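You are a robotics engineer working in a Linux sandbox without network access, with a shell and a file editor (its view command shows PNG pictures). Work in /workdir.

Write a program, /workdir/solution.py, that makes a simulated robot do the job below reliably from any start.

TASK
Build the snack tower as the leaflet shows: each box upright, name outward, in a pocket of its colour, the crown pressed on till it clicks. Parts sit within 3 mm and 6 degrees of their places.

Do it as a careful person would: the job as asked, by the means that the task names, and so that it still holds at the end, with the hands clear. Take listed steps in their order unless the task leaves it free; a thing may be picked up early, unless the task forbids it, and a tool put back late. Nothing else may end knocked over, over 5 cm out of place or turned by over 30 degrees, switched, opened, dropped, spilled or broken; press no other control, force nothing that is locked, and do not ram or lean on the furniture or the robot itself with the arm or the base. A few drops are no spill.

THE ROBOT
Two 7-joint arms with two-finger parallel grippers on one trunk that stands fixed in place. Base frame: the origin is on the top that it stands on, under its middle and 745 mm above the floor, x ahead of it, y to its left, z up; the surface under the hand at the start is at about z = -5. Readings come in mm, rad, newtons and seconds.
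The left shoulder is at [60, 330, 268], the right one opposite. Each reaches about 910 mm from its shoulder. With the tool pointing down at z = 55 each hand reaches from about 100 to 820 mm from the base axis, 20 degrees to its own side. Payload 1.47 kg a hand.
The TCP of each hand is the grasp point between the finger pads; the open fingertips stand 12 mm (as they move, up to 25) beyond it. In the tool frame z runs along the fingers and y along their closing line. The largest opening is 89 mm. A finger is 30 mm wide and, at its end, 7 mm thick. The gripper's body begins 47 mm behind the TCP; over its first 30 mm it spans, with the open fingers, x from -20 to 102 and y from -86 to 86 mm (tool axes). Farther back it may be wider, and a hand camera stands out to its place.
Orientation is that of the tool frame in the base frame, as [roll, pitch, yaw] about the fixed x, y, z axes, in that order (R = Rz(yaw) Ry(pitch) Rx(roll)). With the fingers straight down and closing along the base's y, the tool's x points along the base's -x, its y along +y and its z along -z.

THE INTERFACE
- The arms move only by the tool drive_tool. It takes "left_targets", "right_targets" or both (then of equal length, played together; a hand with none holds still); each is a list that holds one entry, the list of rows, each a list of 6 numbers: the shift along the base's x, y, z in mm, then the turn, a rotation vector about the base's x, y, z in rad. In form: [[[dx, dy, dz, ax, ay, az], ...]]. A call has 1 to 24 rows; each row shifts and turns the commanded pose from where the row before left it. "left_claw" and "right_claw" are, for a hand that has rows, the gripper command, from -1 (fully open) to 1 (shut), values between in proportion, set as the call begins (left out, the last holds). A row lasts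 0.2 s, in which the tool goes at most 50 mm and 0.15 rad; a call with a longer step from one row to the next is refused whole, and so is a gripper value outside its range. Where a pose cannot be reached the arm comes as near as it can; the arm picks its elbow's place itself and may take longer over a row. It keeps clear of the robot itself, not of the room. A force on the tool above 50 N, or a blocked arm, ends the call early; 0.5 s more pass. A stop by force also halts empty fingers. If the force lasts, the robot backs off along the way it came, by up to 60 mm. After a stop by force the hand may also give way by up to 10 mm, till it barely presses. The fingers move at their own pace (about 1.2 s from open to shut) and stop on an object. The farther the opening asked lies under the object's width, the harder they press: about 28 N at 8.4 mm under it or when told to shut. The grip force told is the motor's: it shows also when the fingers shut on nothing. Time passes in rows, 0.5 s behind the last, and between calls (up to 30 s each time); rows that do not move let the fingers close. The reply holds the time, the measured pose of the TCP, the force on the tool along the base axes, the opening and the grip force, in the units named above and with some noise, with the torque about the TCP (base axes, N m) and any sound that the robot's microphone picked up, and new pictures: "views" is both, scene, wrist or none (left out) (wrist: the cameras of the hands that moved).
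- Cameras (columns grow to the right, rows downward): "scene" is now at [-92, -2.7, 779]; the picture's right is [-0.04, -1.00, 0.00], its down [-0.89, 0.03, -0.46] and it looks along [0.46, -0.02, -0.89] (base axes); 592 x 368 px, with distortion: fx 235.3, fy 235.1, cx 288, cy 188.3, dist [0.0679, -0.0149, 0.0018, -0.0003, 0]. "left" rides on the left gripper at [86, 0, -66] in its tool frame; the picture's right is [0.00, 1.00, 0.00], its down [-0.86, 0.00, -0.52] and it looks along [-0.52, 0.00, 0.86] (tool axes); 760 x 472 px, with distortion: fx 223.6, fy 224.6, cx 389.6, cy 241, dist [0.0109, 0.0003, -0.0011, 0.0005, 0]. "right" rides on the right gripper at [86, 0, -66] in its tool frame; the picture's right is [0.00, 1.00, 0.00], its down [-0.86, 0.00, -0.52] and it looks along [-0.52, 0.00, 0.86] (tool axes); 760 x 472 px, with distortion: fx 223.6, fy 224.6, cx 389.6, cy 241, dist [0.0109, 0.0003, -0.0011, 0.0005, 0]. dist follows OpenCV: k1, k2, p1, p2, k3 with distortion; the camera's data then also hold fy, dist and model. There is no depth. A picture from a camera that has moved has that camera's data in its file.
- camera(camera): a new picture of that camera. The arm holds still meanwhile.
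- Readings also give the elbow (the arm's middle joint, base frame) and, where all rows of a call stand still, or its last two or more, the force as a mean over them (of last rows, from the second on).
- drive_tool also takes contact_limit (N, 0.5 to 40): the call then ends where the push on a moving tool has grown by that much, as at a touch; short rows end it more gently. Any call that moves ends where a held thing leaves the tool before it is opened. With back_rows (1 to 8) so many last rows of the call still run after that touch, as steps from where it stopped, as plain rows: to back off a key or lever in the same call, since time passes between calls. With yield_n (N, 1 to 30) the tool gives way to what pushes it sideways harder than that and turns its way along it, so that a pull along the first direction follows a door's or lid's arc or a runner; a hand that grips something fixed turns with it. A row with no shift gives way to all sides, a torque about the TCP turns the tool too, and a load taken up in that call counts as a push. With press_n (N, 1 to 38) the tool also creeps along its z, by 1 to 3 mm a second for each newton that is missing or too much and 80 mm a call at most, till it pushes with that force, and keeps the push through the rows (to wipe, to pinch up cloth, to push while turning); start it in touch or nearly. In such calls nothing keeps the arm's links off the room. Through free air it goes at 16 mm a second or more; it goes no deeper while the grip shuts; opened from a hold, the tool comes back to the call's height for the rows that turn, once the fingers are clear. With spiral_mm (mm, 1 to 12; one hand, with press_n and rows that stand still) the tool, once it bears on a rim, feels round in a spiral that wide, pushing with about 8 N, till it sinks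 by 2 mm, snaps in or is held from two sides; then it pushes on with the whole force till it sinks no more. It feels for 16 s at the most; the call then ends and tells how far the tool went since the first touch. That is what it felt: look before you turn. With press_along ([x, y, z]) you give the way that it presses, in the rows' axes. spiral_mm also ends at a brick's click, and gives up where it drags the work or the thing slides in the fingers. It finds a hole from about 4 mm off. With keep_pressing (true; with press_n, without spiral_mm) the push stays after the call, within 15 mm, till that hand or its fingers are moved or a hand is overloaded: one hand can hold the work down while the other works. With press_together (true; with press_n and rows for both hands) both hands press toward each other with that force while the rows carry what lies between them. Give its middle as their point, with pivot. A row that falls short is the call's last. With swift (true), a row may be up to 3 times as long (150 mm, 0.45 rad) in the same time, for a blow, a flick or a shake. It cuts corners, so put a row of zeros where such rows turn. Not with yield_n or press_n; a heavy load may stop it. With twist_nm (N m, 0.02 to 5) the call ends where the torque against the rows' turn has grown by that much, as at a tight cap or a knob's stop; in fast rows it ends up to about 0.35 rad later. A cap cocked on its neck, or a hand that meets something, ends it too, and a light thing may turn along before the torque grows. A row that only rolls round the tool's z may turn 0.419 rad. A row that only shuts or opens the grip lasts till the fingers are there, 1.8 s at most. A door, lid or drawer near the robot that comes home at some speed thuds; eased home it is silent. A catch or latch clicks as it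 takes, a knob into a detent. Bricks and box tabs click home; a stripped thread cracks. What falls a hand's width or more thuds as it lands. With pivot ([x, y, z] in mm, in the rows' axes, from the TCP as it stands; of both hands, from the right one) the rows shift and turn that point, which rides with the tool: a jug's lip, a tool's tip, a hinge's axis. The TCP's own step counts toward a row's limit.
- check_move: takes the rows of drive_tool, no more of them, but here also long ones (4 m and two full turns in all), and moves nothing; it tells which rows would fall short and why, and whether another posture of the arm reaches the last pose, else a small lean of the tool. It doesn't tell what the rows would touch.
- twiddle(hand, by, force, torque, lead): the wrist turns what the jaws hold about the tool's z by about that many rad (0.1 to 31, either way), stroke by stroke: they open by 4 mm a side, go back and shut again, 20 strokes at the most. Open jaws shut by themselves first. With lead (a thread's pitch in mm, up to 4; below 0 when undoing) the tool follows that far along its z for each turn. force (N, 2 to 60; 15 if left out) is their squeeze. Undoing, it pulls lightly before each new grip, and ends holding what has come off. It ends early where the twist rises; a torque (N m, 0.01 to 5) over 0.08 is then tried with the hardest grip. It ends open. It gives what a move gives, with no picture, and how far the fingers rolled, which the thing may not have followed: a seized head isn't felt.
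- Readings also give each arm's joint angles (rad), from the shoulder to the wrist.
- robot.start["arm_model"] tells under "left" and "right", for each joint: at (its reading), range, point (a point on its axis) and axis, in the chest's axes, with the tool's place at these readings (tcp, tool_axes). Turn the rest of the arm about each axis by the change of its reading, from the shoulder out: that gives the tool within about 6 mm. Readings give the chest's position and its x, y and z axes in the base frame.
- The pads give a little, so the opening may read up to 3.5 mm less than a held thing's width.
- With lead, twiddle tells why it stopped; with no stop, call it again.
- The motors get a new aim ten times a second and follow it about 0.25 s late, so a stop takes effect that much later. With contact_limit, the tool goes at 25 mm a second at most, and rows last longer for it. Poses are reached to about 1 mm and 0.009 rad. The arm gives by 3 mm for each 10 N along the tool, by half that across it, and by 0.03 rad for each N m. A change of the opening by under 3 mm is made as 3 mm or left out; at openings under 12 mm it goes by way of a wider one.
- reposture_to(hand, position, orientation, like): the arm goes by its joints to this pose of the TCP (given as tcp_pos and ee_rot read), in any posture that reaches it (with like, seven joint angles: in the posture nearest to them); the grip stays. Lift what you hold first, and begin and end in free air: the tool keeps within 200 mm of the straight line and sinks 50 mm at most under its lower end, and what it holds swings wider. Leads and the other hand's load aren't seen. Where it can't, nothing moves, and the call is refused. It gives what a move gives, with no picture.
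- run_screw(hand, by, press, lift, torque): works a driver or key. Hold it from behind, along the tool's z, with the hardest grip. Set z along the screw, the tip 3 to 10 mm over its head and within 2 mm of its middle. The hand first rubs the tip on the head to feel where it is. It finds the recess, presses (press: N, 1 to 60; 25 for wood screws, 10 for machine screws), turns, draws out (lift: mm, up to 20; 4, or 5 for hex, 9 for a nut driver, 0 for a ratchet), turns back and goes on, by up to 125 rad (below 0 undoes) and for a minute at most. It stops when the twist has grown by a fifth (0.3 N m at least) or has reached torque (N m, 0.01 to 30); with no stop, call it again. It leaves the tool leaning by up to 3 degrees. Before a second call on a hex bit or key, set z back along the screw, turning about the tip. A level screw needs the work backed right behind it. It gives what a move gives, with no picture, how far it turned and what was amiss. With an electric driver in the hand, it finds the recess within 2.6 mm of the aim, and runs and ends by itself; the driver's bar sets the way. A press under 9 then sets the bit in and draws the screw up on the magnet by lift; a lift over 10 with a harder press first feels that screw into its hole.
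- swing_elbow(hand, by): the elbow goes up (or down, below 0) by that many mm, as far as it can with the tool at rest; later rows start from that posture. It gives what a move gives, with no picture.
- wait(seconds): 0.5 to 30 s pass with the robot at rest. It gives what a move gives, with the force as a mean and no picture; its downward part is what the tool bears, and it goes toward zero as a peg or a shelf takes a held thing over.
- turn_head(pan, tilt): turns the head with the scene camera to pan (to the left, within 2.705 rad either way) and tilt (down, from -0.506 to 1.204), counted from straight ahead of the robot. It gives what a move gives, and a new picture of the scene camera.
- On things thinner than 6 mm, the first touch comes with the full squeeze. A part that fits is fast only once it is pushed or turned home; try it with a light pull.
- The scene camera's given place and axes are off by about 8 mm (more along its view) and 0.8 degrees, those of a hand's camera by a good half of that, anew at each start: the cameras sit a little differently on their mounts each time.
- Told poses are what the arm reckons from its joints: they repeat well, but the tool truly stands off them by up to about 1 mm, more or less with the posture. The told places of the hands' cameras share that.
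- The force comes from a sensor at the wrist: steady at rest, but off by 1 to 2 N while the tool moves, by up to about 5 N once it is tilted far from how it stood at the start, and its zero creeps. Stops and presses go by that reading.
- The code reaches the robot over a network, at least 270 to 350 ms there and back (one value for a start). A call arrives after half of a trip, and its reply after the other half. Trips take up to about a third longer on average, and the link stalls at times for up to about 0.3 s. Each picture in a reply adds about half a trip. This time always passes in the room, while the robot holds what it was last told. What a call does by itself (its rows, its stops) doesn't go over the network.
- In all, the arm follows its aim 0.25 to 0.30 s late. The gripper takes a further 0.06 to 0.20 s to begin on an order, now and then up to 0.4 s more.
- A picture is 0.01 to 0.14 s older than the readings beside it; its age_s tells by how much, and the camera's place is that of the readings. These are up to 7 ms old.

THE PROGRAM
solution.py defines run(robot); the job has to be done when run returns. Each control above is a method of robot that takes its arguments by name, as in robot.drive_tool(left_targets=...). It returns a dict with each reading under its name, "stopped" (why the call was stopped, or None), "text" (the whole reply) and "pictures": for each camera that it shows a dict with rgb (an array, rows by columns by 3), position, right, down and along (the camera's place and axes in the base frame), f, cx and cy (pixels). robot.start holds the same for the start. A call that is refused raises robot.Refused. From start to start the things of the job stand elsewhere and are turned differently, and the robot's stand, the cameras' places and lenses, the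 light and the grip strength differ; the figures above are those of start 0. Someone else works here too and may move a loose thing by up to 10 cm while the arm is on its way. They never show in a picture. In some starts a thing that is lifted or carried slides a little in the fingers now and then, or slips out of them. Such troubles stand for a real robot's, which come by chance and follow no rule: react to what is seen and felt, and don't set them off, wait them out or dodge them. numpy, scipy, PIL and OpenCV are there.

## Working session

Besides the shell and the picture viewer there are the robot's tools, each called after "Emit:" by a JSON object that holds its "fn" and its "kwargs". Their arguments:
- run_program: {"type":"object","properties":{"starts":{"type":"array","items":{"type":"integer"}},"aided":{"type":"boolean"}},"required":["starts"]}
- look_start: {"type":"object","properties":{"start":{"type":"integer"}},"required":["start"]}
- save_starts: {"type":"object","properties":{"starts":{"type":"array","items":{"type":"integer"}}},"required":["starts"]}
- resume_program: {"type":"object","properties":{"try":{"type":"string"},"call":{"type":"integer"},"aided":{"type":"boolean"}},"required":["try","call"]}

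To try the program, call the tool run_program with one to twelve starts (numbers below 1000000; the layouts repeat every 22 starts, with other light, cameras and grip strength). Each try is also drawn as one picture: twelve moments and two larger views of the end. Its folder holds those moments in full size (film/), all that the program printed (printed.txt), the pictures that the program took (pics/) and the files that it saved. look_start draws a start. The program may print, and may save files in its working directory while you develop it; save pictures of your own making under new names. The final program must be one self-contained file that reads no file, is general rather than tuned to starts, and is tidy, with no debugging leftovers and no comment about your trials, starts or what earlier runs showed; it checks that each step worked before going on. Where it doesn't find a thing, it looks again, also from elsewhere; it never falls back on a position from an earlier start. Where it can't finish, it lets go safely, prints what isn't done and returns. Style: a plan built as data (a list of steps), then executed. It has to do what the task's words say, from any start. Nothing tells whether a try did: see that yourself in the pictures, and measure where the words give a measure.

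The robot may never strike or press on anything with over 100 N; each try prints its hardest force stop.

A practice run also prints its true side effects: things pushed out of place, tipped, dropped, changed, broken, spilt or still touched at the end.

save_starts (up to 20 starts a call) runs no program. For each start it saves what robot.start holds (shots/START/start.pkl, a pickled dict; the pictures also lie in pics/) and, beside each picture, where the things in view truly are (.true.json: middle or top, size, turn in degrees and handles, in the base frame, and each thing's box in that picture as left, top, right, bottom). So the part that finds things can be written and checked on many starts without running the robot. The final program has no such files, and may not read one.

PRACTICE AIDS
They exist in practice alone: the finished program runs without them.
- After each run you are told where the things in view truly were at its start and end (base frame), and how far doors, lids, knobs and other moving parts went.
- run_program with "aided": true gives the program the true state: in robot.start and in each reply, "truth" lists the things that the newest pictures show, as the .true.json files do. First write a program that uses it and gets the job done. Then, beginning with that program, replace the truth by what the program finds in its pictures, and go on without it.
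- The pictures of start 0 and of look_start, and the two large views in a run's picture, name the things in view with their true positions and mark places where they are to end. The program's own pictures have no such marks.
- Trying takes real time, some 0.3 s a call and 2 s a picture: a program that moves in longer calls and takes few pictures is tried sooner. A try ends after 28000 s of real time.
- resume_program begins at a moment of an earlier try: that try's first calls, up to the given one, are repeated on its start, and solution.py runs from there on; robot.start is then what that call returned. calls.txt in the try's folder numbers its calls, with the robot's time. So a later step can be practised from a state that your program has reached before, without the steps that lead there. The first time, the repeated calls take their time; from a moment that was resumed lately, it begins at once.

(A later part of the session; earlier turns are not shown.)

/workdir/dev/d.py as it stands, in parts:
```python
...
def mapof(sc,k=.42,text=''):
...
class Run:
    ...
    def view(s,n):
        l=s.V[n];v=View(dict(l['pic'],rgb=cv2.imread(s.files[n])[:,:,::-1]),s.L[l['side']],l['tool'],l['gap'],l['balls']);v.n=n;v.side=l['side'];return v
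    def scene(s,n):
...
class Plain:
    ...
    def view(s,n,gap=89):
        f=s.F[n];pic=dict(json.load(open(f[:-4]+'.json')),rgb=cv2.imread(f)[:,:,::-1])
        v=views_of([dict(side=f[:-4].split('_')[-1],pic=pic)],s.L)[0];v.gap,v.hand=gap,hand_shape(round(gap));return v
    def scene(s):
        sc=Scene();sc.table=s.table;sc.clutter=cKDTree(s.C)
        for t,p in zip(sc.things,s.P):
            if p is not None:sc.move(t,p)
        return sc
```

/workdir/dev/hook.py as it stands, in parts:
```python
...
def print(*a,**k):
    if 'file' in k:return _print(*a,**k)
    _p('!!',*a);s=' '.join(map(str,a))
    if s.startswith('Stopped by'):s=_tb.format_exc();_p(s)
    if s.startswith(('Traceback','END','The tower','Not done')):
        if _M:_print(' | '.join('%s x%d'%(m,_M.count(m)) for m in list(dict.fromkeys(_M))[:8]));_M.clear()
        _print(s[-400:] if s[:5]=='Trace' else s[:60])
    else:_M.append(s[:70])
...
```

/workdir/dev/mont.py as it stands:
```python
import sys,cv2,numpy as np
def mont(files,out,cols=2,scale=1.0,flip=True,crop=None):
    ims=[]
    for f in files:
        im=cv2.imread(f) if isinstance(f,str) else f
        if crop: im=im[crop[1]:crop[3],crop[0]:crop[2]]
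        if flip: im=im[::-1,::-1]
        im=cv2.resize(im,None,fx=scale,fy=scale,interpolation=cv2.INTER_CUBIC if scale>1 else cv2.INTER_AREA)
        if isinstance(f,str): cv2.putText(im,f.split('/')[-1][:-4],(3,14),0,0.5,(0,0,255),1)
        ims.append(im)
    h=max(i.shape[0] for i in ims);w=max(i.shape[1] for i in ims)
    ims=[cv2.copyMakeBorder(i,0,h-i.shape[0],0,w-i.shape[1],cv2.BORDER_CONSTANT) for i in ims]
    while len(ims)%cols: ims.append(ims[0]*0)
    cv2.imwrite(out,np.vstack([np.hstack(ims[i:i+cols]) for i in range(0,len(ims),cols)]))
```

Emit:
{"fn": "run_program", "kwargs": {"starts": [140,157,160,150,156,164,161,152,146,154,158,145], "aided": true}}

```text
start 140: the program ran to its end; ended at 1508 s after 699 calls; force stops 0; side effects: none; picture: runs/047_start140/film.png
truly, at the start (base frame, mm): tower base middle [273.0, -227.0, 7.0], turned -102.0 degrees; tower drum middle [421.0, 80.0, 39.0], turned 52.0 degrees; upper tier middle [430.0, -446.0, 33.0], turned -99.0 degrees; wafer snack box middle [142.0, -58.0, 29.0], turned 124.0 degrees; cracker snack box middle [495.0, 105.0, 29.0], turned -106.0 degrees; wafer snack box middle [153.0, -128.0, 29.0], turned 107.0 degrees; cracker snack box middle [125.0, 14.0, 29.0], turned -173.0 degrees; wafer snack box middle [431.0, -312.0, 29.0], turned -148.0 degrees; cracker snack box middle [412.0, -201.0, 29.0], turned 60.0 degrees; wafer snack box middle [423.0, -33.0, 29.0], turned 53.0 degrees; cracker snack box middle [220.0, -77.0, 29.0], turned 37.0 degrees; coconut snack box middle [265.0, 9.0, 23.0], turned 67.0 degrees; coconut snack box middle [219.0, 42.0, 23.0], turned 55.0 degrees; coconut snack box middle [416.0, -108.0, 23.0], turned 43.0 degrees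; coconut snack box middle [202.0, 186.0, 23.0], turned -127.0 degrees; large ribbon hoop middle [209.0, -453.0, 11.0], turned -98.0 degrees
truly, at the end (base frame, mm): tower base middle [273.0, -227.0, 7.0], turned -102.0 degrees; tower drum middle [273.0, -227.0, 53.0], turned 166.0 degrees; upper tier middle [273.0, -227.0, 126.0], turned -15.0 degrees; wafer snack box middle [287.0, -160.0, 43.0], turned 168.0 degrees; cracker snack box middle [215.0, -263.0, 43.0], turned -57.0 degrees; wafer snack box middle [206.0, -213.0, 43.0], turned -102.0 degrees; cracker snack box middle [330.0, -191.0, 43.0], turned 123.0 degrees; wafer snack box middle [339.0, -241.0, 43.0], turned 78.0 degrees; cracker snack box middle [310.0, -284.0, 43.0], turned 33.0 degrees; wafer snack box middle [258.0, -294.0, 43.0], turned -12.0 degrees; cracker snack box middle [236.0, -170.0, 43.0], turned -147.0 degrees; coconut snack box middle [283.0, -191.0, 121.0], turned 165.0 degrees; coconut snack box middle [264.0, -263.0, 121.0], turned -15.0 degrees; coconut snack box middle [308.0, -236.0, 121.0], turned 75.0 degrees; coconut snack box middle [238.0, -217.0, 121.0], turned -105.0 degrees; large ribbon hoop middle [273.0, -232.0, 41.0], turned -8.0 degrees
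fit large hoop: the large hoop does not stand as it did x1 | fit tier: the tier does not stand as it did x1 | SLID 7 x1 | centre large hoop: the hand missed the large hoop x1
The tower is built.
END real 1702 cpu 115 sim 1507 calls 699 pics 186

start 157: the program ran to its end; ended at 1633 s after 750 calls; force stops 0; side effects: none; picture: runs/047_start157/film.png
truly, at the start (base frame, mm): tower base middle [273.0, -114.0, 7.0], turned -100.0 degrees; tower drum middle [448.0, -119.0, 39.0], turned -143.0 degrees; upper tier middle [486.0, -310.0, 33.0], turned -90.0 degrees; wafer snack box middle [346.0, 82.0, 29.0], turned -92.0 degrees; cracker snack box middle [236.0, 95.0, 29.0], turned 113.0 degrees; wafer snack box middle [277.0, 162.0, 29.0], turned -61.0 degrees; cracker snack box middle [492.0, 213.0, 29.0], turned 101.0 degrees; wafer snack box middle [345.0, 169.0, 29.0], turned -45.0 degrees; cracker snack box middle [294.0, 34.0, 29.0], turned -31.0 degrees; wafer snack box middle [411.0, -194.0, 29.0], turned -90.0 degrees; cracker snack box middle [479.0, -5.0, 29.0], turned 58.0 degrees; coconut snack box middle [315.0, 263.0, 23.0], turned -154.0 degrees; coconut snack box middle [179.0, 131.0, 23.0], turned 164.0 degrees; coconut snack box middle [242.0, 263.0, 23.0], turned 30.0 degrees; coconut snack box middle [431.0, 197.0, 23.0], turned -99.0 degrees; large ribbon hoop middle [260.0, -328.0, 11.0], turned -93.0 degrees
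truly, at the end (base frame, mm): tower base middle [265.0, -113.0, 7.0], turned -100.0 degrees; tower drum middle [265.0, -113.0, 53.0], turned -11.0 degrees; upper tier middle [265.0, -113.0, 126.0], turned -102.0 degrees; wafer snack box middle [275.0, -46.0, 43.0], turned 170.0 degrees; cracker snack box middle [304.0, -168.0, 43.0], turned 35.0 degrees; wafer snack box middle [331.0, -124.0, 43.0], turned 80.0 degrees; cracker snack box middle [320.0, -73.0, 43.0], turned 125.0 degrees; wafer snack box middle [197.0, -101.0, 43.0], turned -99.0 degrees; cracker snack box middle [209.0, -152.0, 43.0], turned -55.0 degrees; wafer snack box middle [253.0, -180.0, 43.0], turned -10.0 degrees; cracker snack box middle [225.0, -57.0, 43.0], turned -145.0 degrees; coconut snack box middle [273.0, -77.0, 121.0], turned 168.0 degrees; coconut snack box middle [229.0, -106.0, 121.0], turned -102.0 degrees; coconut snack box middle [258.0, -149.0, 121.0], turned -12.0 degrees; coconut snack box middle [301.0, -121.0, 121.0], turned 78.0 degrees; large ribbon hoop middle [259.0, -112.0, 41.0], turned -99.0 degrees
fit large hoop: the large hoop does not stand as it did x2 | fit large hoop: the large hoop slipped out of the hand x1 | SLID 7 x1
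The tower is built.
END real 1819 cpu 134 sim 1633 calls 750 pics 195

start 160: the program ran to its end; ended at 2854 s after 1231 calls; force stops 0; side effects: none; picture: runs/047_start160/film.png
truly, at the start (base frame, mm): tower base middle [326.0, -225.0, 9.0], turned -85.0 degrees; tower drum middle [426.0, -63.0, 42.0], turned 81.0 degrees; upper tier middle [383.0, -398.0, 35.0], turned -175.0 degrees; wafer snack box middle [189.0, -174.0, 32.0], turned 164.0 degrees; cracker snack box middle [474.0, 122.0, 32.0], turned 84.0 degrees; wafer snack box middle [181.0, -232.0, 32.0], turned 16.0 degrees; cracker snack box middle [490.0, -300.0, 32.0], turned 59.0 degrees; wafer snack box middle [113.0, -175.0, 32.0], turned 45.0 degrees; cracker snack box middle [342.0, -73.0, 32.0], turned 26.0 degrees; wafer snack box middle [250.0, -49.0, 32.0], turned 36.0 degrees; cracker snack box middle [472.0, -217.0, 32.0], turned 27.0 degrees; coconut snack box middle [110.0, -16.0, 25.0], turned 167.0 degrees; coconut snack box middle [206.0, 72.0, 25.0], turned 48.0 degrees; coconut snack box middle [367.0, 118.0, 25.0], turned -179.0 degrees; coconut snack box middle [333.0, 2.0, 25.0], turned -134.0 degrees; large ribbon hoop middle [212.0, -446.0, 13.0], turned 3.0 degrees
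truly, at the end (base frame, mm): tower base middle [326.0, -225.0, 9.0], turned -85.0 degrees; tower drum middle [326.0, -224.0, 56.0], turned -85.0 degrees; upper tier middle [327.0, -224.0, 128.0], turned -86.0 degrees; wafer snack box middle [320.0, -157.0, 46.0], turned -175.0 degrees; cracker snack box middle [274.0, -181.0, 46.0], turned -130.0 degrees; wafer snack box middle [394.0, -219.0, 46.0], turned 95.0 degrees; cracker snack box middle [379.0, -268.0, 46.0], turned 50.0 degrees; wafer snack box middle [258.0, -230.0, 46.0], turned -85.0 degrees; cracker snack box middle [370.0, -173.0, 46.0], turned 140.0 degrees; wafer snack box middle [332.0, -292.0, 46.0], turned 5.0 degrees; cracker snack box middle [283.0, -277.0, 46.0], turned -40.0 degrees; coconut snack box middle [324.0, -187.0, 123.0], turned -176.0 degrees; coconut snack box middle [363.0, -221.0, 123.0], turned 94.0 degrees; coconut snack box middle [290.0, -227.0, 123.0], turned -85.0 degrees; coconut snack box middle [330.0, -261.0, 123.0], turned 4.0 degrees; large ribbon hoop middle [319.0, -225.0, 43.0], turned -85.0 degrees
SLID 5 x1 | centre small hoop: the small hoop slipped out of the hand x5 | centre small hoop: the small hoop does not stand as it did x8 | centre small hoop: the hand missed the small hoop x4 | centre small hoop: the small hoop is nowhere to be seen x1 | centre small hoop: a small hoop is out of its seat x2
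Not done: centre small hoop, centre large hoop, centre toppe
END real 2833 cpu 386 sim 2853 calls 1229 pics 304

start 150: the program ran to its end; ended at 1694 s after 796 calls; force stops 0; side effects: none; picture: runs/047_start150/film.png
truly, at the start (base frame, mm): tower base middle [242.0, -159.0, 10.0], turned -105.0 degrees; tower drum middle [453.0, -59.0, 43.0], turned 99.0 degrees; upper tier middle [423.0, -369.0, 36.0], turned -102.0 degrees; wafer snack box middle [255.0, 166.0, 33.0], turned -128.0 degrees; cracker snack box middle [365.0, 211.0, 33.0], turned -149.0 degrees; wafer snack box middle [293.0, 12.0, 33.0], turned 157.0 degrees; cracker snack box middle [478.0, 201.0, 33.0], turned 97.0 degrees; wafer snack box middle [396.0, 66.0, 33.0], turned 64.0 degrees; cracker snack box middle [473.0, -132.0, 33.0], turned 172.0 degrees; wafer snack box middle [109.0, 19.0, 33.0], turned -173.0 degrees; cracker snack box middle [353.0, 115.0, 33.0], turned 100.0 degrees; coconut snack box middle [211.0, 35.0, 26.0], turned 115.0 degrees; coconut snack box middle [239.0, 111.0, 26.0], turned 172.0 degrees; coconut snack box middle [492.0, 114.0, 26.0], turned -4.0 degrees; coconut snack box middle [170.0, -14.0, 26.0], turned -12.0 degrees; large ribbon hoop middle [239.0, -375.0, 14.0], turned -99.0 degrees
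truly, at the end (base frame, mm): tower base middle [242.0, -159.0, 10.0], turned -105.0 degrees; tower drum middle [242.0, -159.0, 57.0], turned 165.0 degrees; upper tier middle [242.0, -159.0, 129.0], turned -15.0 degrees; wafer snack box middle [259.0, -94.0, 47.0], turned 165.0 degrees; cracker snack box middle [209.0, -100.0, 47.0], turned -150.0 degrees; wafer snack box middle [177.0, -141.0, 47.0], turned -105.0 degrees; cracker snack box middle [301.0, -125.0, 47.0], turned 120.0 degrees; wafer snack box middle [308.0, -176.0, 47.0], turned 75.0 degrees; cracker snack box middle [183.0, -193.0, 47.0], turned -60.0 degrees; wafer snack box middle [224.0, -225.0, 47.0], turned -15.0 degrees; cracker snack box middle [275.0, -219.0, 47.0], turned 30.0 degrees; coconut snack box middle [233.0, -195.0, 124.0], turned -16.0 degrees; coconut snack box middle [278.0, -169.0, 124.0], turned 75.0 degrees; coconut snack box middle [252.0, -124.0, 124.0], turned 165.0 degrees; coconut snack box middle [207.0, -150.0, 124.0], turned -105.0 degrees; large ribbon hoop middle [237.0, -157.0, 44.0], turned -105.0 degrees
SLID -5 x1 | centre small hoop: the hand missed the small hoop x1
The tower is built.
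END real 1846 cpu 119 sim 1693 calls 796 pics 200

start 156: the program ran to its end; ended at 1588 s after 743 calls; force stops 0; side effects: none; picture: runs/047_start156/film.png
truly, at the start (base frame, mm): tower base middle [390.0, -300.0, 6.0], turned 108.0 degrees; tower drum middle [352.0, 26.0, 39.0], turned -148.0 degrees; upper tier middle [504.0, -502.0, 32.0], turned -109.0 degrees; wafer snack box middle [310.0, -139.0, 29.0], turned -44.0 degrees; cracker snack box middle [184.0, -266.0, 29.0], turned 57.0 degrees; wafer snack box middle [497.0, -137.0, 29.0], turned -12.0 degrees; cracker snack box middle [187.0, -170.0, 29.0], turned -164.0 degrees; wafer snack box middle [274.0, -83.0, 29.0], turned 108.0 degrees; cracker snack box middle [513.0, -28.0, 29.0], turned 68.0 degrees; wafer snack box middle [559.0, -247.0, 29.0], turned 51.0 degrees; cracker snack box middle [123.0, 2.0, 29.0], turned -18.0 degrees; coconut snack box middle [200.0, -35.0, 22.0], turned 146.0 degrees; coconut snack box middle [522.0, 51.0, 22.0], turned 144.0 degrees; coconut snack box middle [364.0, -99.0, 22.0], turned -128.0 degrees; coconut snack box middle [549.0, -164.0, 22.0], turned -81.0 degrees; large ribbon hoop middle [157.0, -530.0, 10.0], turned 125.0 degrees
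truly, at the end (base frame, mm): tower base middle [390.0, -300.0, 6.0], turned 108.0 degrees; tower drum middle [390.0, -300.0, 53.0], turned 18.0 degrees; upper tier middle [390.0, -299.0, 125.0], turned 108.0 degrees; wafer snack box middle [369.0, -235.0, 43.0], turned -163.0 degrees; cracker snack box middle [330.0, -269.0, 43.0], turned -117.0 degrees; wafer snack box middle [326.0, -320.0, 43.0], turned -72.0 degrees; cracker snack box middle [420.0, -240.0, 43.0], turned 153.0 degrees; wafer snack box middle [410.0, -365.0, 43.0], turned 18.0 degrees; cracker snack box middle [451.0, -330.0, 43.0], turned 62.0 degrees; wafer snack box middle [455.0, -279.0, 43.0], turned 108.0 degrees; cracker snack box middle [359.0, -360.0, 43.0], turned -28.0 degrees; coconut snack box middle [402.0, -334.0, 120.0], turned 18.0 degrees; coconut snack box middle [426.0, -288.0, 120.0], turned 108.0 degrees; coconut snack box middle [355.0, -311.0, 120.0], turned -72.0 degrees; coconut snack box middle [380.0, -264.0, 120.0], turned -162.0 degrees; large ribbon hoop middle [386.0, -301.0, 40.0], turned -72.0 degrees
fit small hoop: the small hoop does not stand as it did x1 | SLID 5 x1 | centre small hoop: the small hoop does not stay in the middle x1
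The tower is built.
END real 1764 cpu 110 sim 1588 calls 743 pics 205

start 164: the program ran to its end; ended at 1865 s after 809 calls; force stops 0; side effects: none; picture: runs/047_start164/film.png
truly, at the start (base frame, mm): tower base middle [232.0, -294.0, 9.0], turned -106.0 degrees; tower drum middle [429.0, -232.0, 42.0], turned -109.0 degrees; upper tier middle [313.0, -536.0, 35.0], turned 75.0 degrees; wafer snack box middle [297.0, -76.0, 31.0], turned 11.0 degrees; cracker snack box middle [238.0, -116.0, 31.0], turned -164.0 degrees; wafer snack box middle [10.0, -236.0, 31.0], turned 85.0 degrees; cracker snack box middle [293.0, -172.0, 31.0], turned -127.0 degrees; wafer snack box middle [156.0, -25.0, 31.0], turned 177.0 degrees; cracker snack box middle [145.0, -91.0, 31.0], turned 50.0 degrees; wafer snack box middle [281.0, 14.0, 31.0], turned 10.0 degrees; cracker snack box middle [409.0, -310.0, 31.0], turned 109.0 degrees; coconut snack box middle [135.0, 64.0, 25.0], turned -131.0 degrees; coconut snack box middle [56.0, -168.0, 25.0], turned -9.0 degrees; coconut snack box middle [353.0, -181.0, 25.0], turned -160.0 degrees; coconut snack box middle [440.0, -130.0, 25.0], turned -44.0 degrees; large ribbon hoop middle [98.0, -497.0, 13.0], turned -104.0 degrees
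truly, at the end (base frame, mm): tower base middle [275.0, -296.0, 9.0], turned -106.0 degrees; tower drum middle [275.0, -296.0, 56.0], turned 165.0 degrees; upper tier middle [276.0, -296.0, 128.0], turned -15.0 degrees; wafer snack box middle [341.0, -314.0, 45.0], turned 74.0 degrees; cracker snack box middle [334.0, -263.0, 45.0], turned 119.0 degrees; wafer snack box middle [257.0, -362.0, 45.0], turned -16.0 degrees; cracker snack box middle [216.0, -329.0, 45.0], turned -61.0 degrees; wafer snack box middle [209.0, -278.0, 45.0], turned -106.0 degrees; cracker snack box middle [242.0, -237.0, 45.0], turned -151.0 degrees; wafer snack box middle [293.0, -230.0, 45.0], turned 164.0 degrees; cracker snack box middle [309.0, -355.0, 45.0], turned 29.0 degrees; coconut snack box middle [266.0, -331.0, 123.0], turned -15.0 degrees; coconut snack box middle [240.0, -285.0, 123.0], turned -105.0 degrees; coconut snack box middle [286.0, -260.0, 123.0], turned 165.0 degrees; coconut snack box middle [311.0, -305.0, 123.0], turned 74.0 degrees; large ribbon hoop middle [272.0, -302.0, 43.0], turned -15.0 degrees
SLID -5 x1 | centre small hoop: the small hoop slipped out of the hand x1 | centre small hoop: no hand can get at the part x14 | centre small hoop: the small hoop does not stand as it did x1 | centre small hoop: the hand missed the small hoop x3 | centre small hoop: a small hoop is out of its seat x1
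Not done: centre small hoop, centre large hoop, centre toppe
END real 2065 cpu 239 sim 1865 calls 808 pics 236

start 161: the program ran to its end; ended at 1453 s after 721 calls; force stops 0; side effects: none; picture: runs/047_start161/film.png
truly, at the start (base frame, mm): tower base middle [225.0, -392.0, 12.0], turned -102.0 degrees; tower drum middle [404.0, -271.0, 44.0], turned -134.0 degrees; upper tier middle [387.0, -548.0, 37.0], turned -108.0 degrees; wafer snack box middle [41.0, -250.0, 34.0], turned -172.0 degrees; cracker snack box middle [497.0, -58.0, 34.0], turned 51.0 degrees; wafer snack box middle [440.0, -161.0, 34.0], turned -116.0 degrees; cracker snack box middle [403.0, -355.0, 34.0], turned 83.0 degrees; wafer snack box middle [402.0, -437.0, 34.0], turned 43.0 degrees; cracker snack box middle [505.0, -125.0, 34.0], turned 86.0 degrees; wafer snack box middle [254.0, -74.0, 34.0], turned 170.0 degrees; cracker snack box middle [124.0, -235.0, 34.0], turned -60.0 degrees; coconut snack box middle [306.0, -270.0, 27.0], turned 173.0 degrees; coconut snack box middle [234.0, -228.0, 27.0], turned -103.0 degrees; coconut snack box middle [270.0, -126.0, 27.0], turned -131.0 degrees; coconut snack box middle [172.0, -102.0, 27.0], turned 82.0 degrees; large ribbon hoop middle [92.0, -612.0, 15.0], turned -111.0 degrees
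truly, at the end (base frame, mm): tower base middle [267.0, -408.0, 12.0], turned -101.0 degrees; tower drum middle [267.0, -408.0, 58.0], turned -102.0 degrees; upper tier middle [267.0, -408.0, 130.0], turned 167.0 degrees; wafer snack box middle [201.0, -394.0, 48.0], turned -101.0 degrees; cracker snack box middle [304.0, -464.0, 48.0], turned 33.0 degrees; wafer snack box middle [333.0, -422.0, 48.0], turned 78.0 degrees; cracker snack box middle [211.0, -445.0, 48.0], turned -56.0 degrees; wafer snack box middle [254.0, -475.0, 48.0], turned -11.0 degrees; cracker snack box middle [324.0, -371.0, 48.0], turned 123.0 degrees; wafer snack box middle [281.0, -342.0, 48.0], turned 169.0 degrees; cracker snack box middle [229.0, -352.0, 48.0], turned -147.0 degrees; coconut snack box middle [259.0, -444.0, 125.0], turned -13.0 degrees; coconut snack box middle [231.0, -399.0, 125.0], turned -103.0 degrees; coconut snack box middle [303.0, -416.0, 125.0], turned 77.0 degrees; coconut snack box middle [276.0, -372.0, 125.0], turned 167.0 degrees; large ribbon hoop middle [266.0, -412.0, 45.0], turned -12.0 degrees
fit yellow box: the yellow box slipped out of the hand x1 | fit green box: left hand would fall short: row 3, 4, 5 (row 3: the arm x1 | SLID -5 x1 | centre small hoop: the hand missed the small hoop x1
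The tower is built.
END real 1625 cpu 133 sim 1453 calls 714 pics 191

start 152: the program ran to its end; ended at 2372 s after 1014 calls; force stops 0; side effects: none; picture: runs/047_start152/film.png
truly, at the start (base frame, mm): tower base middle [285.0, 70.0, 9.0], turned -78.0 degrees; tower drum middle [445.0, 207.0, 41.0], turned -144.0 degrees; upper tier middle [494.0, -120.0, 34.0], turned -78.0 degrees; wafer snack box middle [120.0, -22.0, 31.0], turned 59.0 degrees; cracker snack box middle [182.0, 259.0, 31.0], turned -35.0 degrees; wafer snack box middle [200.0, 319.0, 31.0], turned 9.0 degrees; cracker snack box middle [-10.0, 227.0, 31.0], turned -164.0 degrees; wafer snack box middle [439.0, 8.0, 31.0], turned -179.0 degrees; cracker snack box middle [469.0, 113.0, 31.0], turned -72.0 degrees; wafer snack box middle [91.0, 54.0, 31.0], turned 4.0 degrees; cracker snack box middle [337.0, 273.0, 31.0], turned -91.0 degrees; coconut snack box middle [55.0, 427.0, 24.0], turned -68.0 degrees; coconut snack box middle [41.0, 188.0, 24.0], turned 143.0 degrees; coconut snack box middle [156.0, 187.0, 24.0], turned 17.0 degrees; coconut snack box middle [432.0, 61.0, 24.0], turned 117.0 degrees; large ribbon hoop middle [236.0, -186.0, 12.0], turned -16.0 degrees
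truly, at the end (base frame, mm): tower base middle [285.0, 70.0, 9.0], turned -78.0 degrees; tower drum middle [286.0, 70.0, 55.0], turned -168.0 degrees; upper tier middle [286.0, 70.0, 127.0], turned 12.0 degrees; wafer snack box middle [301.0, 3.0, 45.0], turned 12.0 degrees; cracker snack box middle [323.0, 126.0, 45.0], turned 147.0 degrees; wafer snack box middle [271.0, 136.0, 45.0], turned -168.0 degrees; cracker snack box middle [229.0, 106.0, 45.0], turned -123.0 degrees; wafer snack box middle [220.0, 55.0, 45.0], turned -78.0 degrees; cracker snack box middle [249.0, 12.0, 45.0], turned -33.0 degrees; wafer snack box middle [351.0, 84.0, 45.0], turned 102.0 degrees; cracker snack box middle [343.0, 33.0, 45.0], turned 57.0 degrees; coconut snack box middle [279.0, 106.0, 122.0], turned -168.0 degrees; coconut snack box middle [322.0, 77.0, 122.0], turned 102.0 degrees; coconut snack box middle [294.0, 34.0, 122.0], turned 12.0 degrees; coconut snack box middle [250.0, 63.0, 122.0], turned -78.0 degrees; large ribbon hoop middle [281.0, 68.0, 42.0], turned -78.0 degrees
SLID -5 x1 | centre small hoop: the small hoop slipped out of the hand x3 | centre small hoop: no hand can get at the part x9 | centre small hoop: the small hoop does not stand as it did x5 | centre small hoop: the hand missed the small hoop x3
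Not done: centre small hoop, centre large hoop, centre toppe
END real 2566 cpu 386 sim 2371 calls 1014 pics 274

start 146: the program ran to its end; ended at 1343 s after 634 calls; force stops 0; side effects: none; picture: runs/047_start146/film.png
truly, at the start (base frame, mm): tower base middle [298.0, -273.0, 9.0], turned -100.0 degrees; tower drum middle [422.0, 49.0, 42.0], turned 113.0 degrees; upper tier middle [439.0, -486.0, 35.0], turned -96.0 degrees; wafer snack box middle [463.0, -234.0, 31.0], turned -100.0 degrees; cracker snack box middle [303.0, -129.0, 31.0], turned -25.0 degrees; wafer snack box middle [340.0, -44.0, 31.0], turned -123.0 degrees; cracker snack box middle [79.0, -184.0, 31.0], turned 67.0 degrees; wafer snack box middle [117.0, 43.0, 31.0], turned 60.0 degrees; cracker snack box middle [243.0, 82.0, 31.0], turned -11.0 degrees; wafer snack box middle [171.0, 124.0, 31.0], turned -11.0 degrees; cracker snack box middle [146.0, -64.0, 31.0], turned 122.0 degrees; coconut snack box middle [210.0, 29.0, 25.0], turned 158.0 degrees; coconut snack box middle [165.0, -152.0, 25.0], turned -84.0 degrees; coconut snack box middle [346.0, 78.0, 25.0], turned 8.0 degrees; coconut snack box middle [397.0, -110.0, 25.0], turned 6.0 degrees; large ribbon hoop middle [211.0, -523.0, 13.0], turned -121.0 degrees
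truly, at the end (base frame, mm): tower base middle [298.0, -273.0, 9.0], turned -100.0 degrees; tower drum middle [298.0, -273.0, 56.0], turned -10.0 degrees; upper tier middle [298.0, -273.0, 128.0], turned -100.0 degrees; wafer snack box middle [364.0, -285.0, 45.0], turned 80.0 degrees; cracker snack box middle [337.0, -329.0, 45.0], turned 35.0 degrees; wafer snack box middle [230.0, -262.0, 45.0], turned -100.0 degrees; cracker snack box middle [259.0, -218.0, 45.0], turned -144.0 degrees; wafer snack box middle [309.0, -206.0, 45.0], turned 170.0 degrees; cracker snack box middle [242.0, -313.0, 45.0], turned -55.0 degrees; wafer snack box middle [286.0, -340.0, 45.0], turned -9.0 degrees; cracker snack box middle [353.0, -235.0, 45.0], turned 126.0 degrees; coconut snack box middle [334.0, -279.0, 123.0], turned 80.0 degrees; coconut snack box middle [263.0, -266.0, 123.0], turned -100.0 degrees; coconut snack box middle [292.0, -309.0, 123.0], turned -10.0 degrees; coconut snack box middle [305.0, -237.0, 123.0], turned 170.0 degrees; large ribbon hoop middle [298.0, -279.0, 43.0], turned -10.0 degrees
SLID -7 x1 | centre small hoop: the hand missed the small hoop x1
The tower is built.
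END real 1530 cpu 104 sim 1342 calls 633 pics 170

start 154: the program ran to its end; ended at 1474 s after 692 calls; force stops 0; side effects: none; picture: runs/047_start154/film.png
truly, at the start (base frame, mm): tower base middle [293.0, 7.0, 6.0], turned -77.0 degrees; tower drum middle [428.0, 194.0, 39.0], turned 77.0 degrees; upper tier middle [506.0, -117.0, 32.0], turned -77.0 degrees; wafer snack box middle [213.0, 163.0, 29.0], turned -170.0 degrees; cracker snack box middle [269.0, 173.0, 29.0], turned 111.0 degrees; wafer snack box middle [126.0, 27.0, 29.0], turned -55.0 degrees; cracker snack box middle [169.0, 228.0, 29.0], turned 25.0 degrees; wafer snack box middle [179.0, 298.0, 29.0], turned -112.0 degrees; cracker snack box middle [369.0, 402.0, 29.0], turned 99.0 degrees; wafer snack box middle [459.0, 1.0, 29.0], turned -64.0 degrees; cracker snack box middle [110.0, 81.0, 29.0], turned 32.0 degrees; coconut snack box middle [69.0, 198.0, 22.0], turned -138.0 degrees; coconut snack box middle [253.0, 347.0, 22.0], turned -79.0 degrees; coconut snack box middle [424.0, 342.0, 22.0], turned -135.0 degrees; coconut snack box middle [256.0, 233.0, 22.0], turned 179.0 degrees; large ribbon hoop middle [336.0, -205.0, 10.0], turned -77.0 degrees
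truly, at the end (base frame, mm): tower base middle [293.0, 7.0, 6.0], turned -77.0 degrees; tower drum middle [294.0, 7.0, 53.0], turned 104.0 degrees; upper tier middle [294.0, 7.0, 125.0], turned -76.0 degrees; wafer snack box middle [227.0, -9.0, 43.0], turned -77.0 degrees; cracker snack box middle [351.0, -28.0, 43.0], turned 58.0 degrees; wafer snack box middle [359.0, 22.0, 43.0], turned 103.0 degrees; cracker snack box middle [235.0, 44.0, 43.0], turned -122.0 degrees; wafer snack box middle [278.0, 73.0, 43.0], turned -167.0 degrees; cracker snack box middle [258.0, -51.0, 43.0], turned -32.0 degrees; wafer snack box middle [308.0, -59.0, 43.0], turned 13.0 degrees; cracker snack box middle [330.0, 65.0, 43.0], turned 148.0 degrees; coconut snack box middle [330.0, 15.0, 120.0], turned 104.0 degrees; coconut snack box middle [286.0, 42.0, 120.0], turned -166.0 degrees; coconut snack box middle [303.0, -28.0, 120.0], turned 14.0 degrees; coconut snack box middle [259.0, -2.0, 120.0], turned -76.0 degrees; large ribbon hoop middle [288.0, 6.0, 40.0], turned -77.0 degrees
fit green box: the green box slipped out of the hand x1 | SLID 7 x1
The tower is built.
END real 1661 cpu 115 sim 1473 calls 692 pics 184

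start 158: the program ran to its end; ended at 2596 s after 1149 calls; force stops 0; side effects: none; picture: runs/047_start158/film.png
truly, at the start (base frame, mm): tower base middle [304.0, -349.0, 13.0], turned -92.0 degrees; tower drum middle [480.0, -218.0, 46.0], turned -1.0 degrees; upper tier middle [541.0, -512.0, 39.0], turned -84.0 degrees; wafer snack box middle [464.0, -374.0, 36.0], turned 6.0 degrees; cracker snack box middle [117.0, -107.0, 36.0], turned 71.0 degrees; wafer snack box middle [483.0, -37.0, 36.0], turned 9.0 degrees; cracker snack box middle [181.0, -156.0, 36.0], turned 0.0 degrees; wafer snack box middle [519.0, -340.0, 36.0], turned 111.0 degrees; cracker snack box middle [126.0, -215.0, 36.0], turned 65.0 degrees; wafer snack box middle [68.0, -58.0, 36.0], turned 109.0 degrees; cracker snack box middle [251.0, -224.0, 36.0], turned -171.0 degrees; coconut snack box middle [445.0, -136.0, 29.0], turned -69.0 degrees; coconut snack box middle [34.0, -236.0, 29.0], turned 40.0 degrees; coconut snack box middle [386.0, -221.0, 29.0], turned -16.0 degrees; coconut snack box middle [323.0, -18.0, 29.0], turned -147.0 degrees; large ribbon hoop middle [281.0, -554.0, 17.0], turned -94.0 degrees
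truly, at the end (base frame, mm): tower base middle [300.0, -342.0, 13.0], turned -91.0 degrees; tower drum middle [300.0, -342.0, 60.0], turned -91.0 degrees; upper tier middle [301.0, -342.0, 132.0], turned -91.0 degrees; wafer snack box middle [301.0, -274.0, 50.0], turned 179.0 degrees; cracker snack box middle [349.0, -294.0, 50.0], turned 134.0 degrees; wafer snack box middle [369.0, -343.0, 50.0], turned 89.0 degrees; cracker snack box middle [253.0, -294.0, 50.0], turned -135.0 degrees; wafer snack box middle [299.0, -410.0, 50.0], turned -1.0 degrees; cracker snack box middle [252.0, -389.0, 50.0], turned -46.0 degrees; wafer snack box middle [233.0, -341.0, 50.0], turned -90.0 degrees; cracker snack box middle [348.0, -390.0, 50.0], turned 45.0 degrees; coconut snack box middle [301.0, -305.0, 127.0], turned 179.0 degrees; coconut snack box middle [264.0, -341.0, 127.0], turned -91.0 degrees; coconut snack box middle [300.0, -378.0, 127.0], turned -1.0 degrees; coconut snack box middle [337.0, -342.0, 127.0], turned 88.0 degrees; large ribbon hoop middle [300.0, -347.0, 47.0], turned 0.0 degrees
fit yellow box: the yellow box slipped out of the hand x1 | fit purple box: right hand would fall short: row 3, 4 (row 3: the arm  x2 | fit small hoop: the small hoop does not stand as it did x1 | SLID 5 x1 | centre small hoop: the small hoop slipped out of the hand x4 | centre small hoop: the small hoop does not stand as it did x2 | centre topper: a topper is out of its seat x1 | centre topper: the topper does not stand as it did x12
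Not done: centre topper, inspect crown
END real 2574 cpu 363 sim 2595 calls 1149 pics 294

start 145: the program ran to its end; ended at 1790 s after 818 calls; force stops 0; side effects: bq owl2 tipped; bq owl2 was pushed out of place; picture: runs/047_start145/film.png
truly, at the start (base frame, mm): tower base middle [342.0, -83.0, 11.0], turned -92.0 degrees; tower drum middle [423.0, 197.0, 43.0], turned -21.0 degrees; upper tier middle [475.0, -290.0, 37.0], turned -89.0 degrees; wafer snack box middle [534.0, -88.0, 33.0], turned -72.0 degrees; cracker snack box middle [314.0, 208.0, 33.0], turned -10.0 degrees; wafer snack box middle [210.0, -28.0, 33.0], turned 65.0 degrees; cracker snack box middle [526.0, 108.0, 33.0], turned -176.0 degrees; wafer snack box middle [96.0, 128.0, 33.0], turned 170.0 degrees; cracker snack box middle [260.0, 105.0, 33.0], turned -160.0 degrees; wafer snack box middle [344.0, 93.0, 33.0], turned 25.0 degrees; cracker snack box middle [195.0, 151.0, 33.0], turned -79.0 degrees; coconut snack box middle [233.0, 212.0, 27.0], turned -17.0 degrees; coconut snack box middle [402.0, 88.0, 27.0], turned 117.0 degrees; coconut snack box middle [439.0, 271.0, 27.0], turned -70.0 degrees; coconut snack box middle [551.0, 247.0, 27.0], turned 114.0 degrees; large ribbon hoop middle [248.0, -325.0, 15.0], turned -79.0 degrees
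truly, at the end (base frame, mm): tower base middle [343.0, -83.0, 11.0], turned -92.0 degrees; tower drum middle [343.0, -83.0, 57.0], turned 178.0 degrees; upper tier middle [343.0, -83.0, 130.0], turned -92.0 degrees; wafer snack box middle [345.0, -15.0, 47.0], turned 178.0 degrees; cracker snack box middle [389.0, -132.0, 47.0], turned 43.0 degrees; wafer snack box middle [275.0, -80.0, 47.0], turned -92.0 degrees; cracker snack box middle [296.0, -33.0, 47.0], turned -138.0 degrees; wafer snack box middle [411.0, -84.0, 47.0], turned 88.0 degrees; cracker snack box middle [392.0, -37.0, 47.0], turned 133.0 degrees; wafer snack box middle [341.0, -151.0, 47.0], turned -2.0 degrees; cracker snack box middle [293.0, -130.0, 47.0], turned -47.0 degrees; coconut snack box middle [380.0, -84.0, 125.0], turned 88.0 degrees; coconut snack box middle [307.0, -82.0, 125.0], turned -92.0 degrees; coconut snack box middle [345.0, -47.0, 125.0], turned 178.0 degrees; coconut snack box middle [342.0, -120.0, 125.0], turned -2.0 degrees; large ribbon hoop middle [338.0, -84.0, 45.0], turned -92.0 degrees
SLID -7 x1 | centre small hoop: the small hoop slipped out of the hand x1 | centre small hoop: the small hoop does not stand as it did x1 | centre small hoop: no hand can get at the part x1 | centre small hoop: the hand missed the small hoop x1
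The tower is built.
END real 1897 cpu 135 sim 1789 calls 816 pics 209
```

```bash
cd /workdir
for r in runs/047_*; do echo == $r; awk '/STEP.*fit topper/{f=1} f&&/STEP.*centre small/{exit} f&&/feel \(2, 4|feel \(1.2, 3\) True/{n++;l=$0} END{print "topper tries",n,l}' $r/trace.txt | cut -c1-100;  awk '/STEP.*fit topper/{f=1} f&&/STEP.*centre large/{g=1} /STEP.*centre topper/{g=0} g&&/MOVE|held|track large hoop \[.*,|!!/' $r/trace.txt | sed -e 's/ OK m.*off/ off/' -e 's/ \[[^]]*\] \[[^]]*\]$//' | cut -c1-110; done
```

```text
== runs/047_start140
topper tries 3    feel (2, 4) False [ 0.7 -1.  -0.3  0.   0.1  0. ] [0.1 0.5 0.1]
   track large hoop [163, 164, 165] off [-0.3  0.7  1.4 -0.2 -0.6  1. ]
MOVE call 639 t1377 large hoop right 0 c19 w52 g3 lean 45/45
   held gap 46.7 F 10.6 [-0.   0.  -0.4  0.   0.   0. ]
   track large hoop [169, 170, 171] off [ 0.6  0.8  1.6 -0.   1.   4. ]
MOVE call 661 t1415 large hoop right 0 c20 w52 g3 lean 45/45
!! centre large hoop: the hand missed the large hoop
   track large hoop [177, 178, 179] off [ 0.5  1.3  1.8 -0.6  0.6  3.2]
== runs/047_start145
topper tries 1    feel (2, 4) True [ 0.1  0.   6.4 -0.2 -0.1  0. ] [ 0.2 -0.3  0.7]
   track large hoop [188, 189, 190] off [ 0.4 -0.3  1.3 -0.3 -0.1  1. ]
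MOVE call 743 t1620 large hoop left 0 c12 w52 g3 lean 30/30
   held gap 46.8 F 8.3 [-0.2  0.   0.2  0.   0.   0. ]
   track large hoop [194, 195, 196] off [0.7 0.5 1.7 0.1 0.4 7. ]
MOVE call 772 t1685 large hoop left 0 c12 w52 g3 lean 30/30
   held gap 47.1 F 11.0 [ 0.   0.  -0.3  0.   0.   0. ]
   track large hoop [200, 201, 202] off [ 1.2  1.5  0.8  0.1 -0.1  1. ]
== runs/047_start146
topper tries 1    feel (2, 4) True [ 0.1 -0.1  9.2  0.1 -0.   0. ] [-0.1 -0.9  0.5]
   track large hoop [150, 151, 152] off [-0.   0.2  1.7 -0.3  0.4  0. ]
MOVE call 573 t1218 large hoop right 0 c13 w52 g3 lean 30/30
   held gap 47.2 F 10.8 [0.2 0.  0.3 0.  0.  0. ]
   track large hoop [156, 157, 158] off [0.1 1.  0.8 0.3 0.  7. ]
MOVE call 598 t1271 large hoop right 0 c13 w52 g3 lean 30/30
   held gap 47.6 F 13.6 [-0.2  0.   0.3  0.   0.   0. ]
   track large hoop [162, 163] off [0.8 0.6 0.5 0.1 0.2 0. ]
== runs/047_start150
topper tries 1    feel (2, 4) True [0.2 0.2 5.4 0.  0.2 0.2] [-0.2 -0.7 -0.7]
   track large hoop [174, 175, 176] off [0.7 0.2 1.9 0.5 0.2 0.9]
MOVE call 695 t1476 large hoop left 0 c15 w52 g9 lean 15/15
   held gap 48.4 F 16.4 [ 0.4  0.  -0.4  0.   0.   0. ]
   track large hoop [180, 181, 182] off [ 1.3 -0.   1.8 -0.5 -0.1  9. ]
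MOVE call 723 t1532 large hoop left 0 c14 w52 g9 lean 15/15
   held gap 47.3 F 13.4 [-0.   0.   0.4  0.   0.   0. ]
   track large hoop [186, 187, 188] off [ 1.6  1.8  1.5 -0.8 -0.1  0.9]
MOVE call 754 t1597 large hoop left 0 c14 w52 g9 lean 14/15
   held gap 47.6 F 13.4 [-0.1  0.   0.   0.   0.   0. ]
   track large hoop [192, 193] off [-0.1 -0.2  0.6 -0.6  0.2  0. ]
== runs/047_start152
topper tries 1    feel (2, 4) True [-0.  -1.1  5.3 -0.1  0.2 -0.3] [ 1.8 -0.6  0.2]
== runs/047_start154
topper tries 3    feel (2, 4) False [ 0.5 -1.3  0.6  0.3 -0.2 -0. ] [ 0.1 -0.8  0.4]
   track large hoop [163, 164, 165] off [ 0.8  0.1  1.  -0.3 -0.2 -1. ]
MOVE call 634 t1350 large hoop left 0 c11 w52 g3 lean 30/30
   held gap 47.2 F 16.2 [0.3 0.  0.  0.  0.  0. ]
   track large hoop [169, 170, 171] off [ 0.4  0.8  1.2 -0.6 -0.1  7. ]
MOVE call 657 t1395 large hoop left 0 c12 w52 g3 lean 29/30
   held gap 47.2 F 16.2 [-0.6  0.  -0.1  0.   0.   0. ]
   track large hoop [175, 176, 177] off [ 0.5  0.7  0.7 -0.5  0.1 -1. ]
== runs/047_start156
topper tries 1    feel (2, 4) False [ 0.9 -1.3  1.   0.1  0.1  0.3] [ 0.9 -0.1  1.9]
   track large hoop [184, 185, 186] off [ 0.2  1.8  1.9 -0.4 -0.4  2. ]
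   track large hoop [187, 188, 189] off [ 0.1  1.9  1.5 -0.3 -0.2  1. ]
   track large hoop [190, 191, 192] off [-0.3  1.5  1.5 -0.3  0.2  2. ]
== runs/047_start157
topper tries 5    feel (2, 4) False [-0.3  1.  -0.  -0.3 -0.1 -0. ] [ 0.3 -0.3  0. ]
   track large hoop [174, 175, 176] off [ 0.9 -1.1  1.5 -0.9 -0.3 -1. ]
MOVE call 674 t1464 large hoop left 0 c12 w52 g3 lean 29/30
   held gap 46.4 F 7.7 [ 0.4  0.  -0.   0.   0.   0. ]
   track large hoop [180, 181, 182] off [-0.1  1.3  1.7 -0.9 -0.3  4. ]
MOVE call 705 t1531 large hoop left 0 c13 w52 g3 lean 29/30
   held gap 46.4 F 8.2 [-0.1  0.  -0.1  0.   0.   0. ]
   track large hoop [186, 187, 188] off [ 0.   0.2  1.4 -0.5 -0.3 -0. ]
== runs/047_start158
topper tries 1    feel (2, 4) False [ 0.7  0.8  0.5 -0.2  0.1 -0.2] [ 0.2 -1.5  0.9]
   track large hoop [209, 210, 211] off [ 0.3  0.6  1.4 -0.2 -0.5 -0. ]
MOVE call 804 t1822 large hoop right 0 c10 w52 g3 lean 30/30
   held gap 46.7 F 8.6 [ 0.1  0.  -0.1  0.   0.   0. ]
   track large hoop [215, 216, 217] off [ 0.3  1.7  1.3 -0.3  0.2  5. ]
MOVE call 827 t1867 large hoop right 0 c11 w52 g3 lean 30/30
   held gap 46.4 F 8.3 [0.1 0.  0.1 0.  0.  0. ]
   track large hoop [221, 222] off [-0.5  1.4  0.8 -0.1 -0.4  1. ]
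== runs/047_start160
topper tries 3    feel (2, 4) False [-0.1  0.5  0.7  0.2 -0.2 -0.1] [-0.1  0.2  2.8]
== runs/047_start161
topper tries 1    feel (2, 4) True [ 0.6  0.1  5.9  0.1  0.  -0.2] [ 0.2  0.1 -0.4]
   track large hoop [168, 169] off [-0.7  0.1  0.3  0.5 -0.4  1. ]
MOVE call 640 t1324 large hoop right 0 c11 w52 g3 lean 31/30
   held gap 48.4 F 16.5 [-0.   0.   0.7  0.   0.   0. ]
   track large hoop [173, 174] off [ 0.6  0.   0.8 -0.1  0.1  8. ]
MOVE call 660 t1356 large hoop right 0 c11 w52 g3 lean 30/30
   held gap 47.3 F 13.3 [-0.   0.   0.4  0.   0.   0. ]
   track large hoop [178, 179] off [2.  1.4 0.9 0.1 0.1 1. ]
MOVE call 679 t1387 large hoop right 0 c11 w52 g3 lean 30/30
   held gap 47.6 F 16.8 [ 0.5  0.  -0.1  0.   0.   0. ]
   track large hoop [183, 184] off [-0.9  1.7 -0.   0.3 -0.5  0.9]
== runs/047_start164
topper tries 1    feel (2, 4) True [-0.5  0.3  9.2 -0.3 -0.1 -0. ] [-0.6  0.3  1.7]
```

View /workdir/runs/047_start145/film.png

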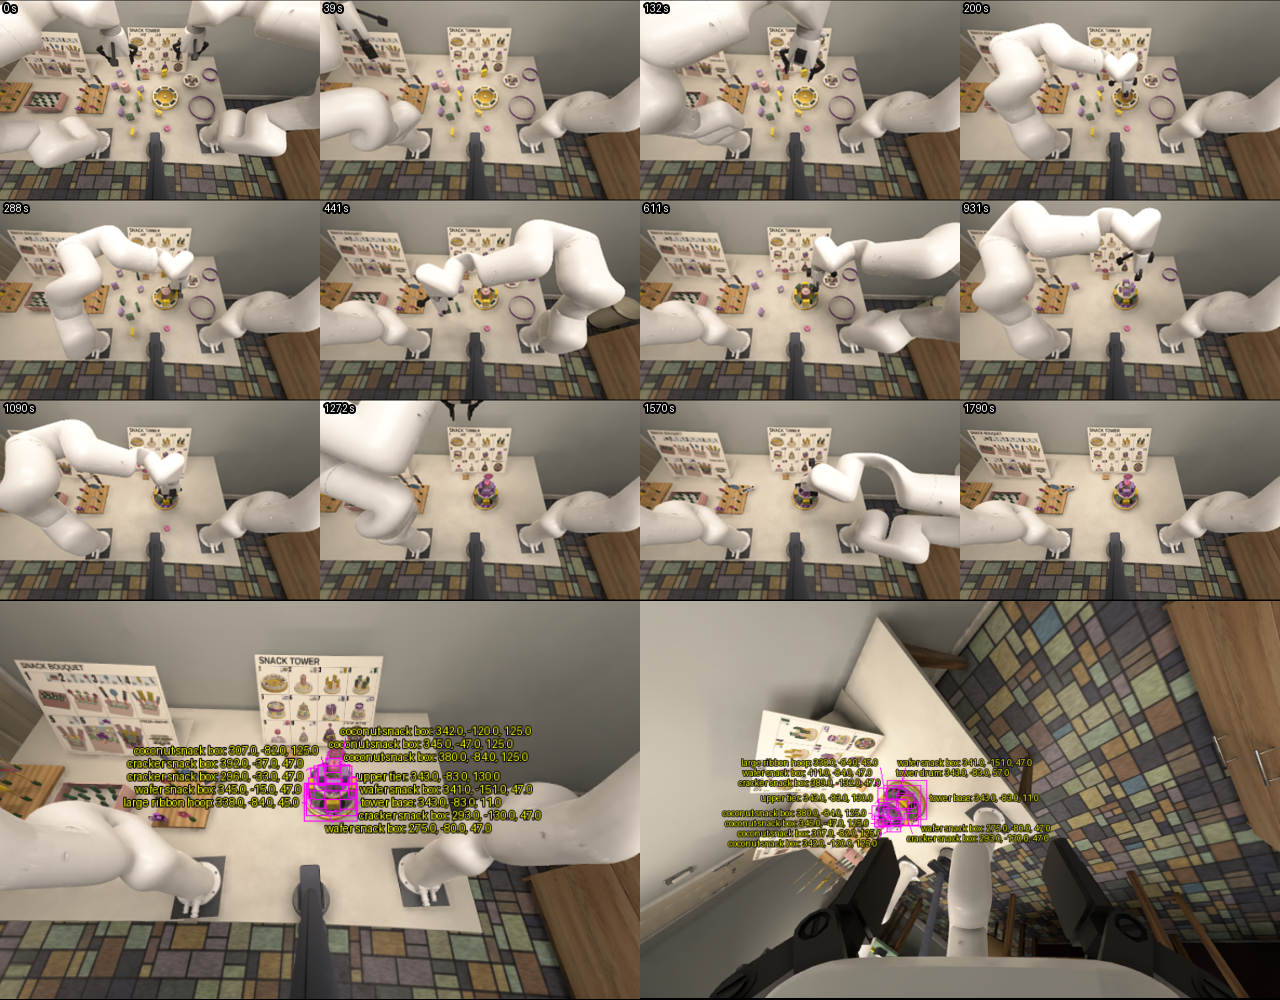

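```bash
cd /workdir && grep -n "STEP\|MOVE\|!!\|POSTURE\|REFUSED\|call " runs/047_start145/trace.txt | awk '/fit crown/{f=1} f' | cut -c1-150; cat > dev/t144.py <<'E'
from d import *
R=Run('047_start145');sc=R.scene(None)
ims=[cv2.imread(R.dir+'/pics/000_left.png')[:, :],cv2.resize(mapof(sc),(760,472))]
for n in (0,6):ims.append(R.view(n).rgb[:,:,::-1])
mont(ims,'/tmp/a.png',cols=2,flip=False)
for n,v in enumerate(R.V):
    if n>125 and n<190 and v['side']=='left':print(n,v['state']['call'],v['by'],v['tool'][:3,3].round(),end=' | ')
E
cd dev; python t144.py
```

```text
303:STEP call 507 t1119 fit crown
304:MOVE call 507 t1119 crown left 0 c2 w38 g0 lean 0/0 [116.6 -77.8  -4.3] [342.5 -83.6 159.3]
318:STEP call 530 t1172 press crown
322:   call 551 drive_tool None snap
323:STEP call 552 t1200 fit topper
324:MOVE call 552 t1200 topper left 0 c0 w5 g0 lean 3/0 [535.7  52.6   6.5] [342.4 -83.9 174.2]
327:!! SLID -7
338:STEP call 572 t1237 centre small hoop
342:MOVE call 582 t1261 small hoop left 0 c13 w40 g3 lean 30/30 [345.  -84.2 107.4] [343.3 -83.8 106.8]
347:!! centre small hoop: the small hoop slipped out of the hand
348:   REFUSED 597  was refused: it found no way there; nothing moved left [269. 659. 526.] [-2.4, 0.3, 1.6, 1.1, 0.0, 2.1, 0.0] from [-1.19, -0.4, 1.
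349:   REFUSED 608  was refused: it found no way there; nothing moved left [400. 330. 320.] [0.0, -0.47, -0.0, 2.23, -0.0, 1.39, 0.44] from [-2.39, 0.
350:   call 611 drive_tool None thud
351:MOVE call 628 t1362 small hoop right RELAY c19 w0 g4 lean 30/30 [427.4 318.2  36.9] [473.4 279.6  36.9]
354:!! centre small hoop: the small hoop does not stand as it did
355:!! centre small hoop: no hand can get at the part
356:MOVE call 648 t1415 small hoop left 0 c16 w4 g0 lean 14/15 [427.  329.   18.8] [343.9 -82.9 146.2]
361:   call 657 drive_tool None thud
371:   POSTURE 671 [-0.98, -0.04, 0.75, 1.23, 0.36, 2.07, -0.92] [-0.57, -0.03, 0.36, 1.23, 0.35, 2.06, -0.91]
375:MOVE call 682 t1486 small hoop left 0 c14 w40 g3 lean 30/30 [345.5 -84.4 107.7] [342.7 -83.9 106.8]
379:!! centre small hoop: the hand missed the small hoop
383:MOVE call 714 t1564 small hoop right 0 c14 w40 g3 lean 30/30 [345.7 -84.  108. ] [342.8 -83.8 107. ]
394:STEP call 736 t1605 centre large hoop
397:MOVE call 743 t1620 large hoop left 0 c12 w52 g3 lean 30/30 [341.5 -83.5  26.8] [341.8 -83.1  25.5]
407:MOVE call 772 t1685 large hoop left 0 c12 w52 g3 lean 30/30 [342.4 -84.   26.8] [341.9 -83.3  25.1]
417:STEP call 802 t1749 centre topper
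420:STEP call 808 t1765 inspect crown
425:!! The tower is built.
426:!! END real 1897 cpu 135 sim 1789 calls 816 pics 209
126 487 approach [ 276. -102.  262.] | 127 489 approach [ 276. -102.  182.] | 128 498 let_go [274. -80. 257.] | 132 514 approach [117. -78. 142.] | 133 516 approach [118. -77.  62.] | 134 522 sight [343. -84. 306.] | 135 524 sight [343. -83. 208.] | 136 530 let_go [342. -83. 308.] | 137 534 approach [342. -84. 334.] | 138 536 approach [342. -84. 254.] | 139 556 approach [530.  52. 204.] | 140 558 approach [530.  51. 132.] | 141 564 sight [342. -84. 372.] | 142 566 sight [342. -84. 286.] | 143 572 let_go [342. -84. 376.] | 147 589 approach [266. -80. 262.] | 148 591 approach [266. -81. 181.] | 152 612 view_from [400. 330. 320.] | 153 614 view_from [330. 130. 320.] | 154 616 view_from [430.  40. 320.] | 155 618 view_from [400. 200. 321.] | 162 642 view_from [473. 231. 142.] | 163 645 view_from [320. 486. 201.] | 164 648 view_from [406. 223. 142.] | 165 652 approach [478. 295. 156.] | 166 654 approach [478. 295.  88.] | 167 661 sight [ 385. -119.  297.] | 168 663 sight [ 384. -118.  196.] | 169 667 sink [ 383. -119.  181.] | 170 670 let_go [ 383. -118.  296.] | 174 690 approach [267. -83. 262.] | 175 692 approach [267. -83. 182.] | 
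```

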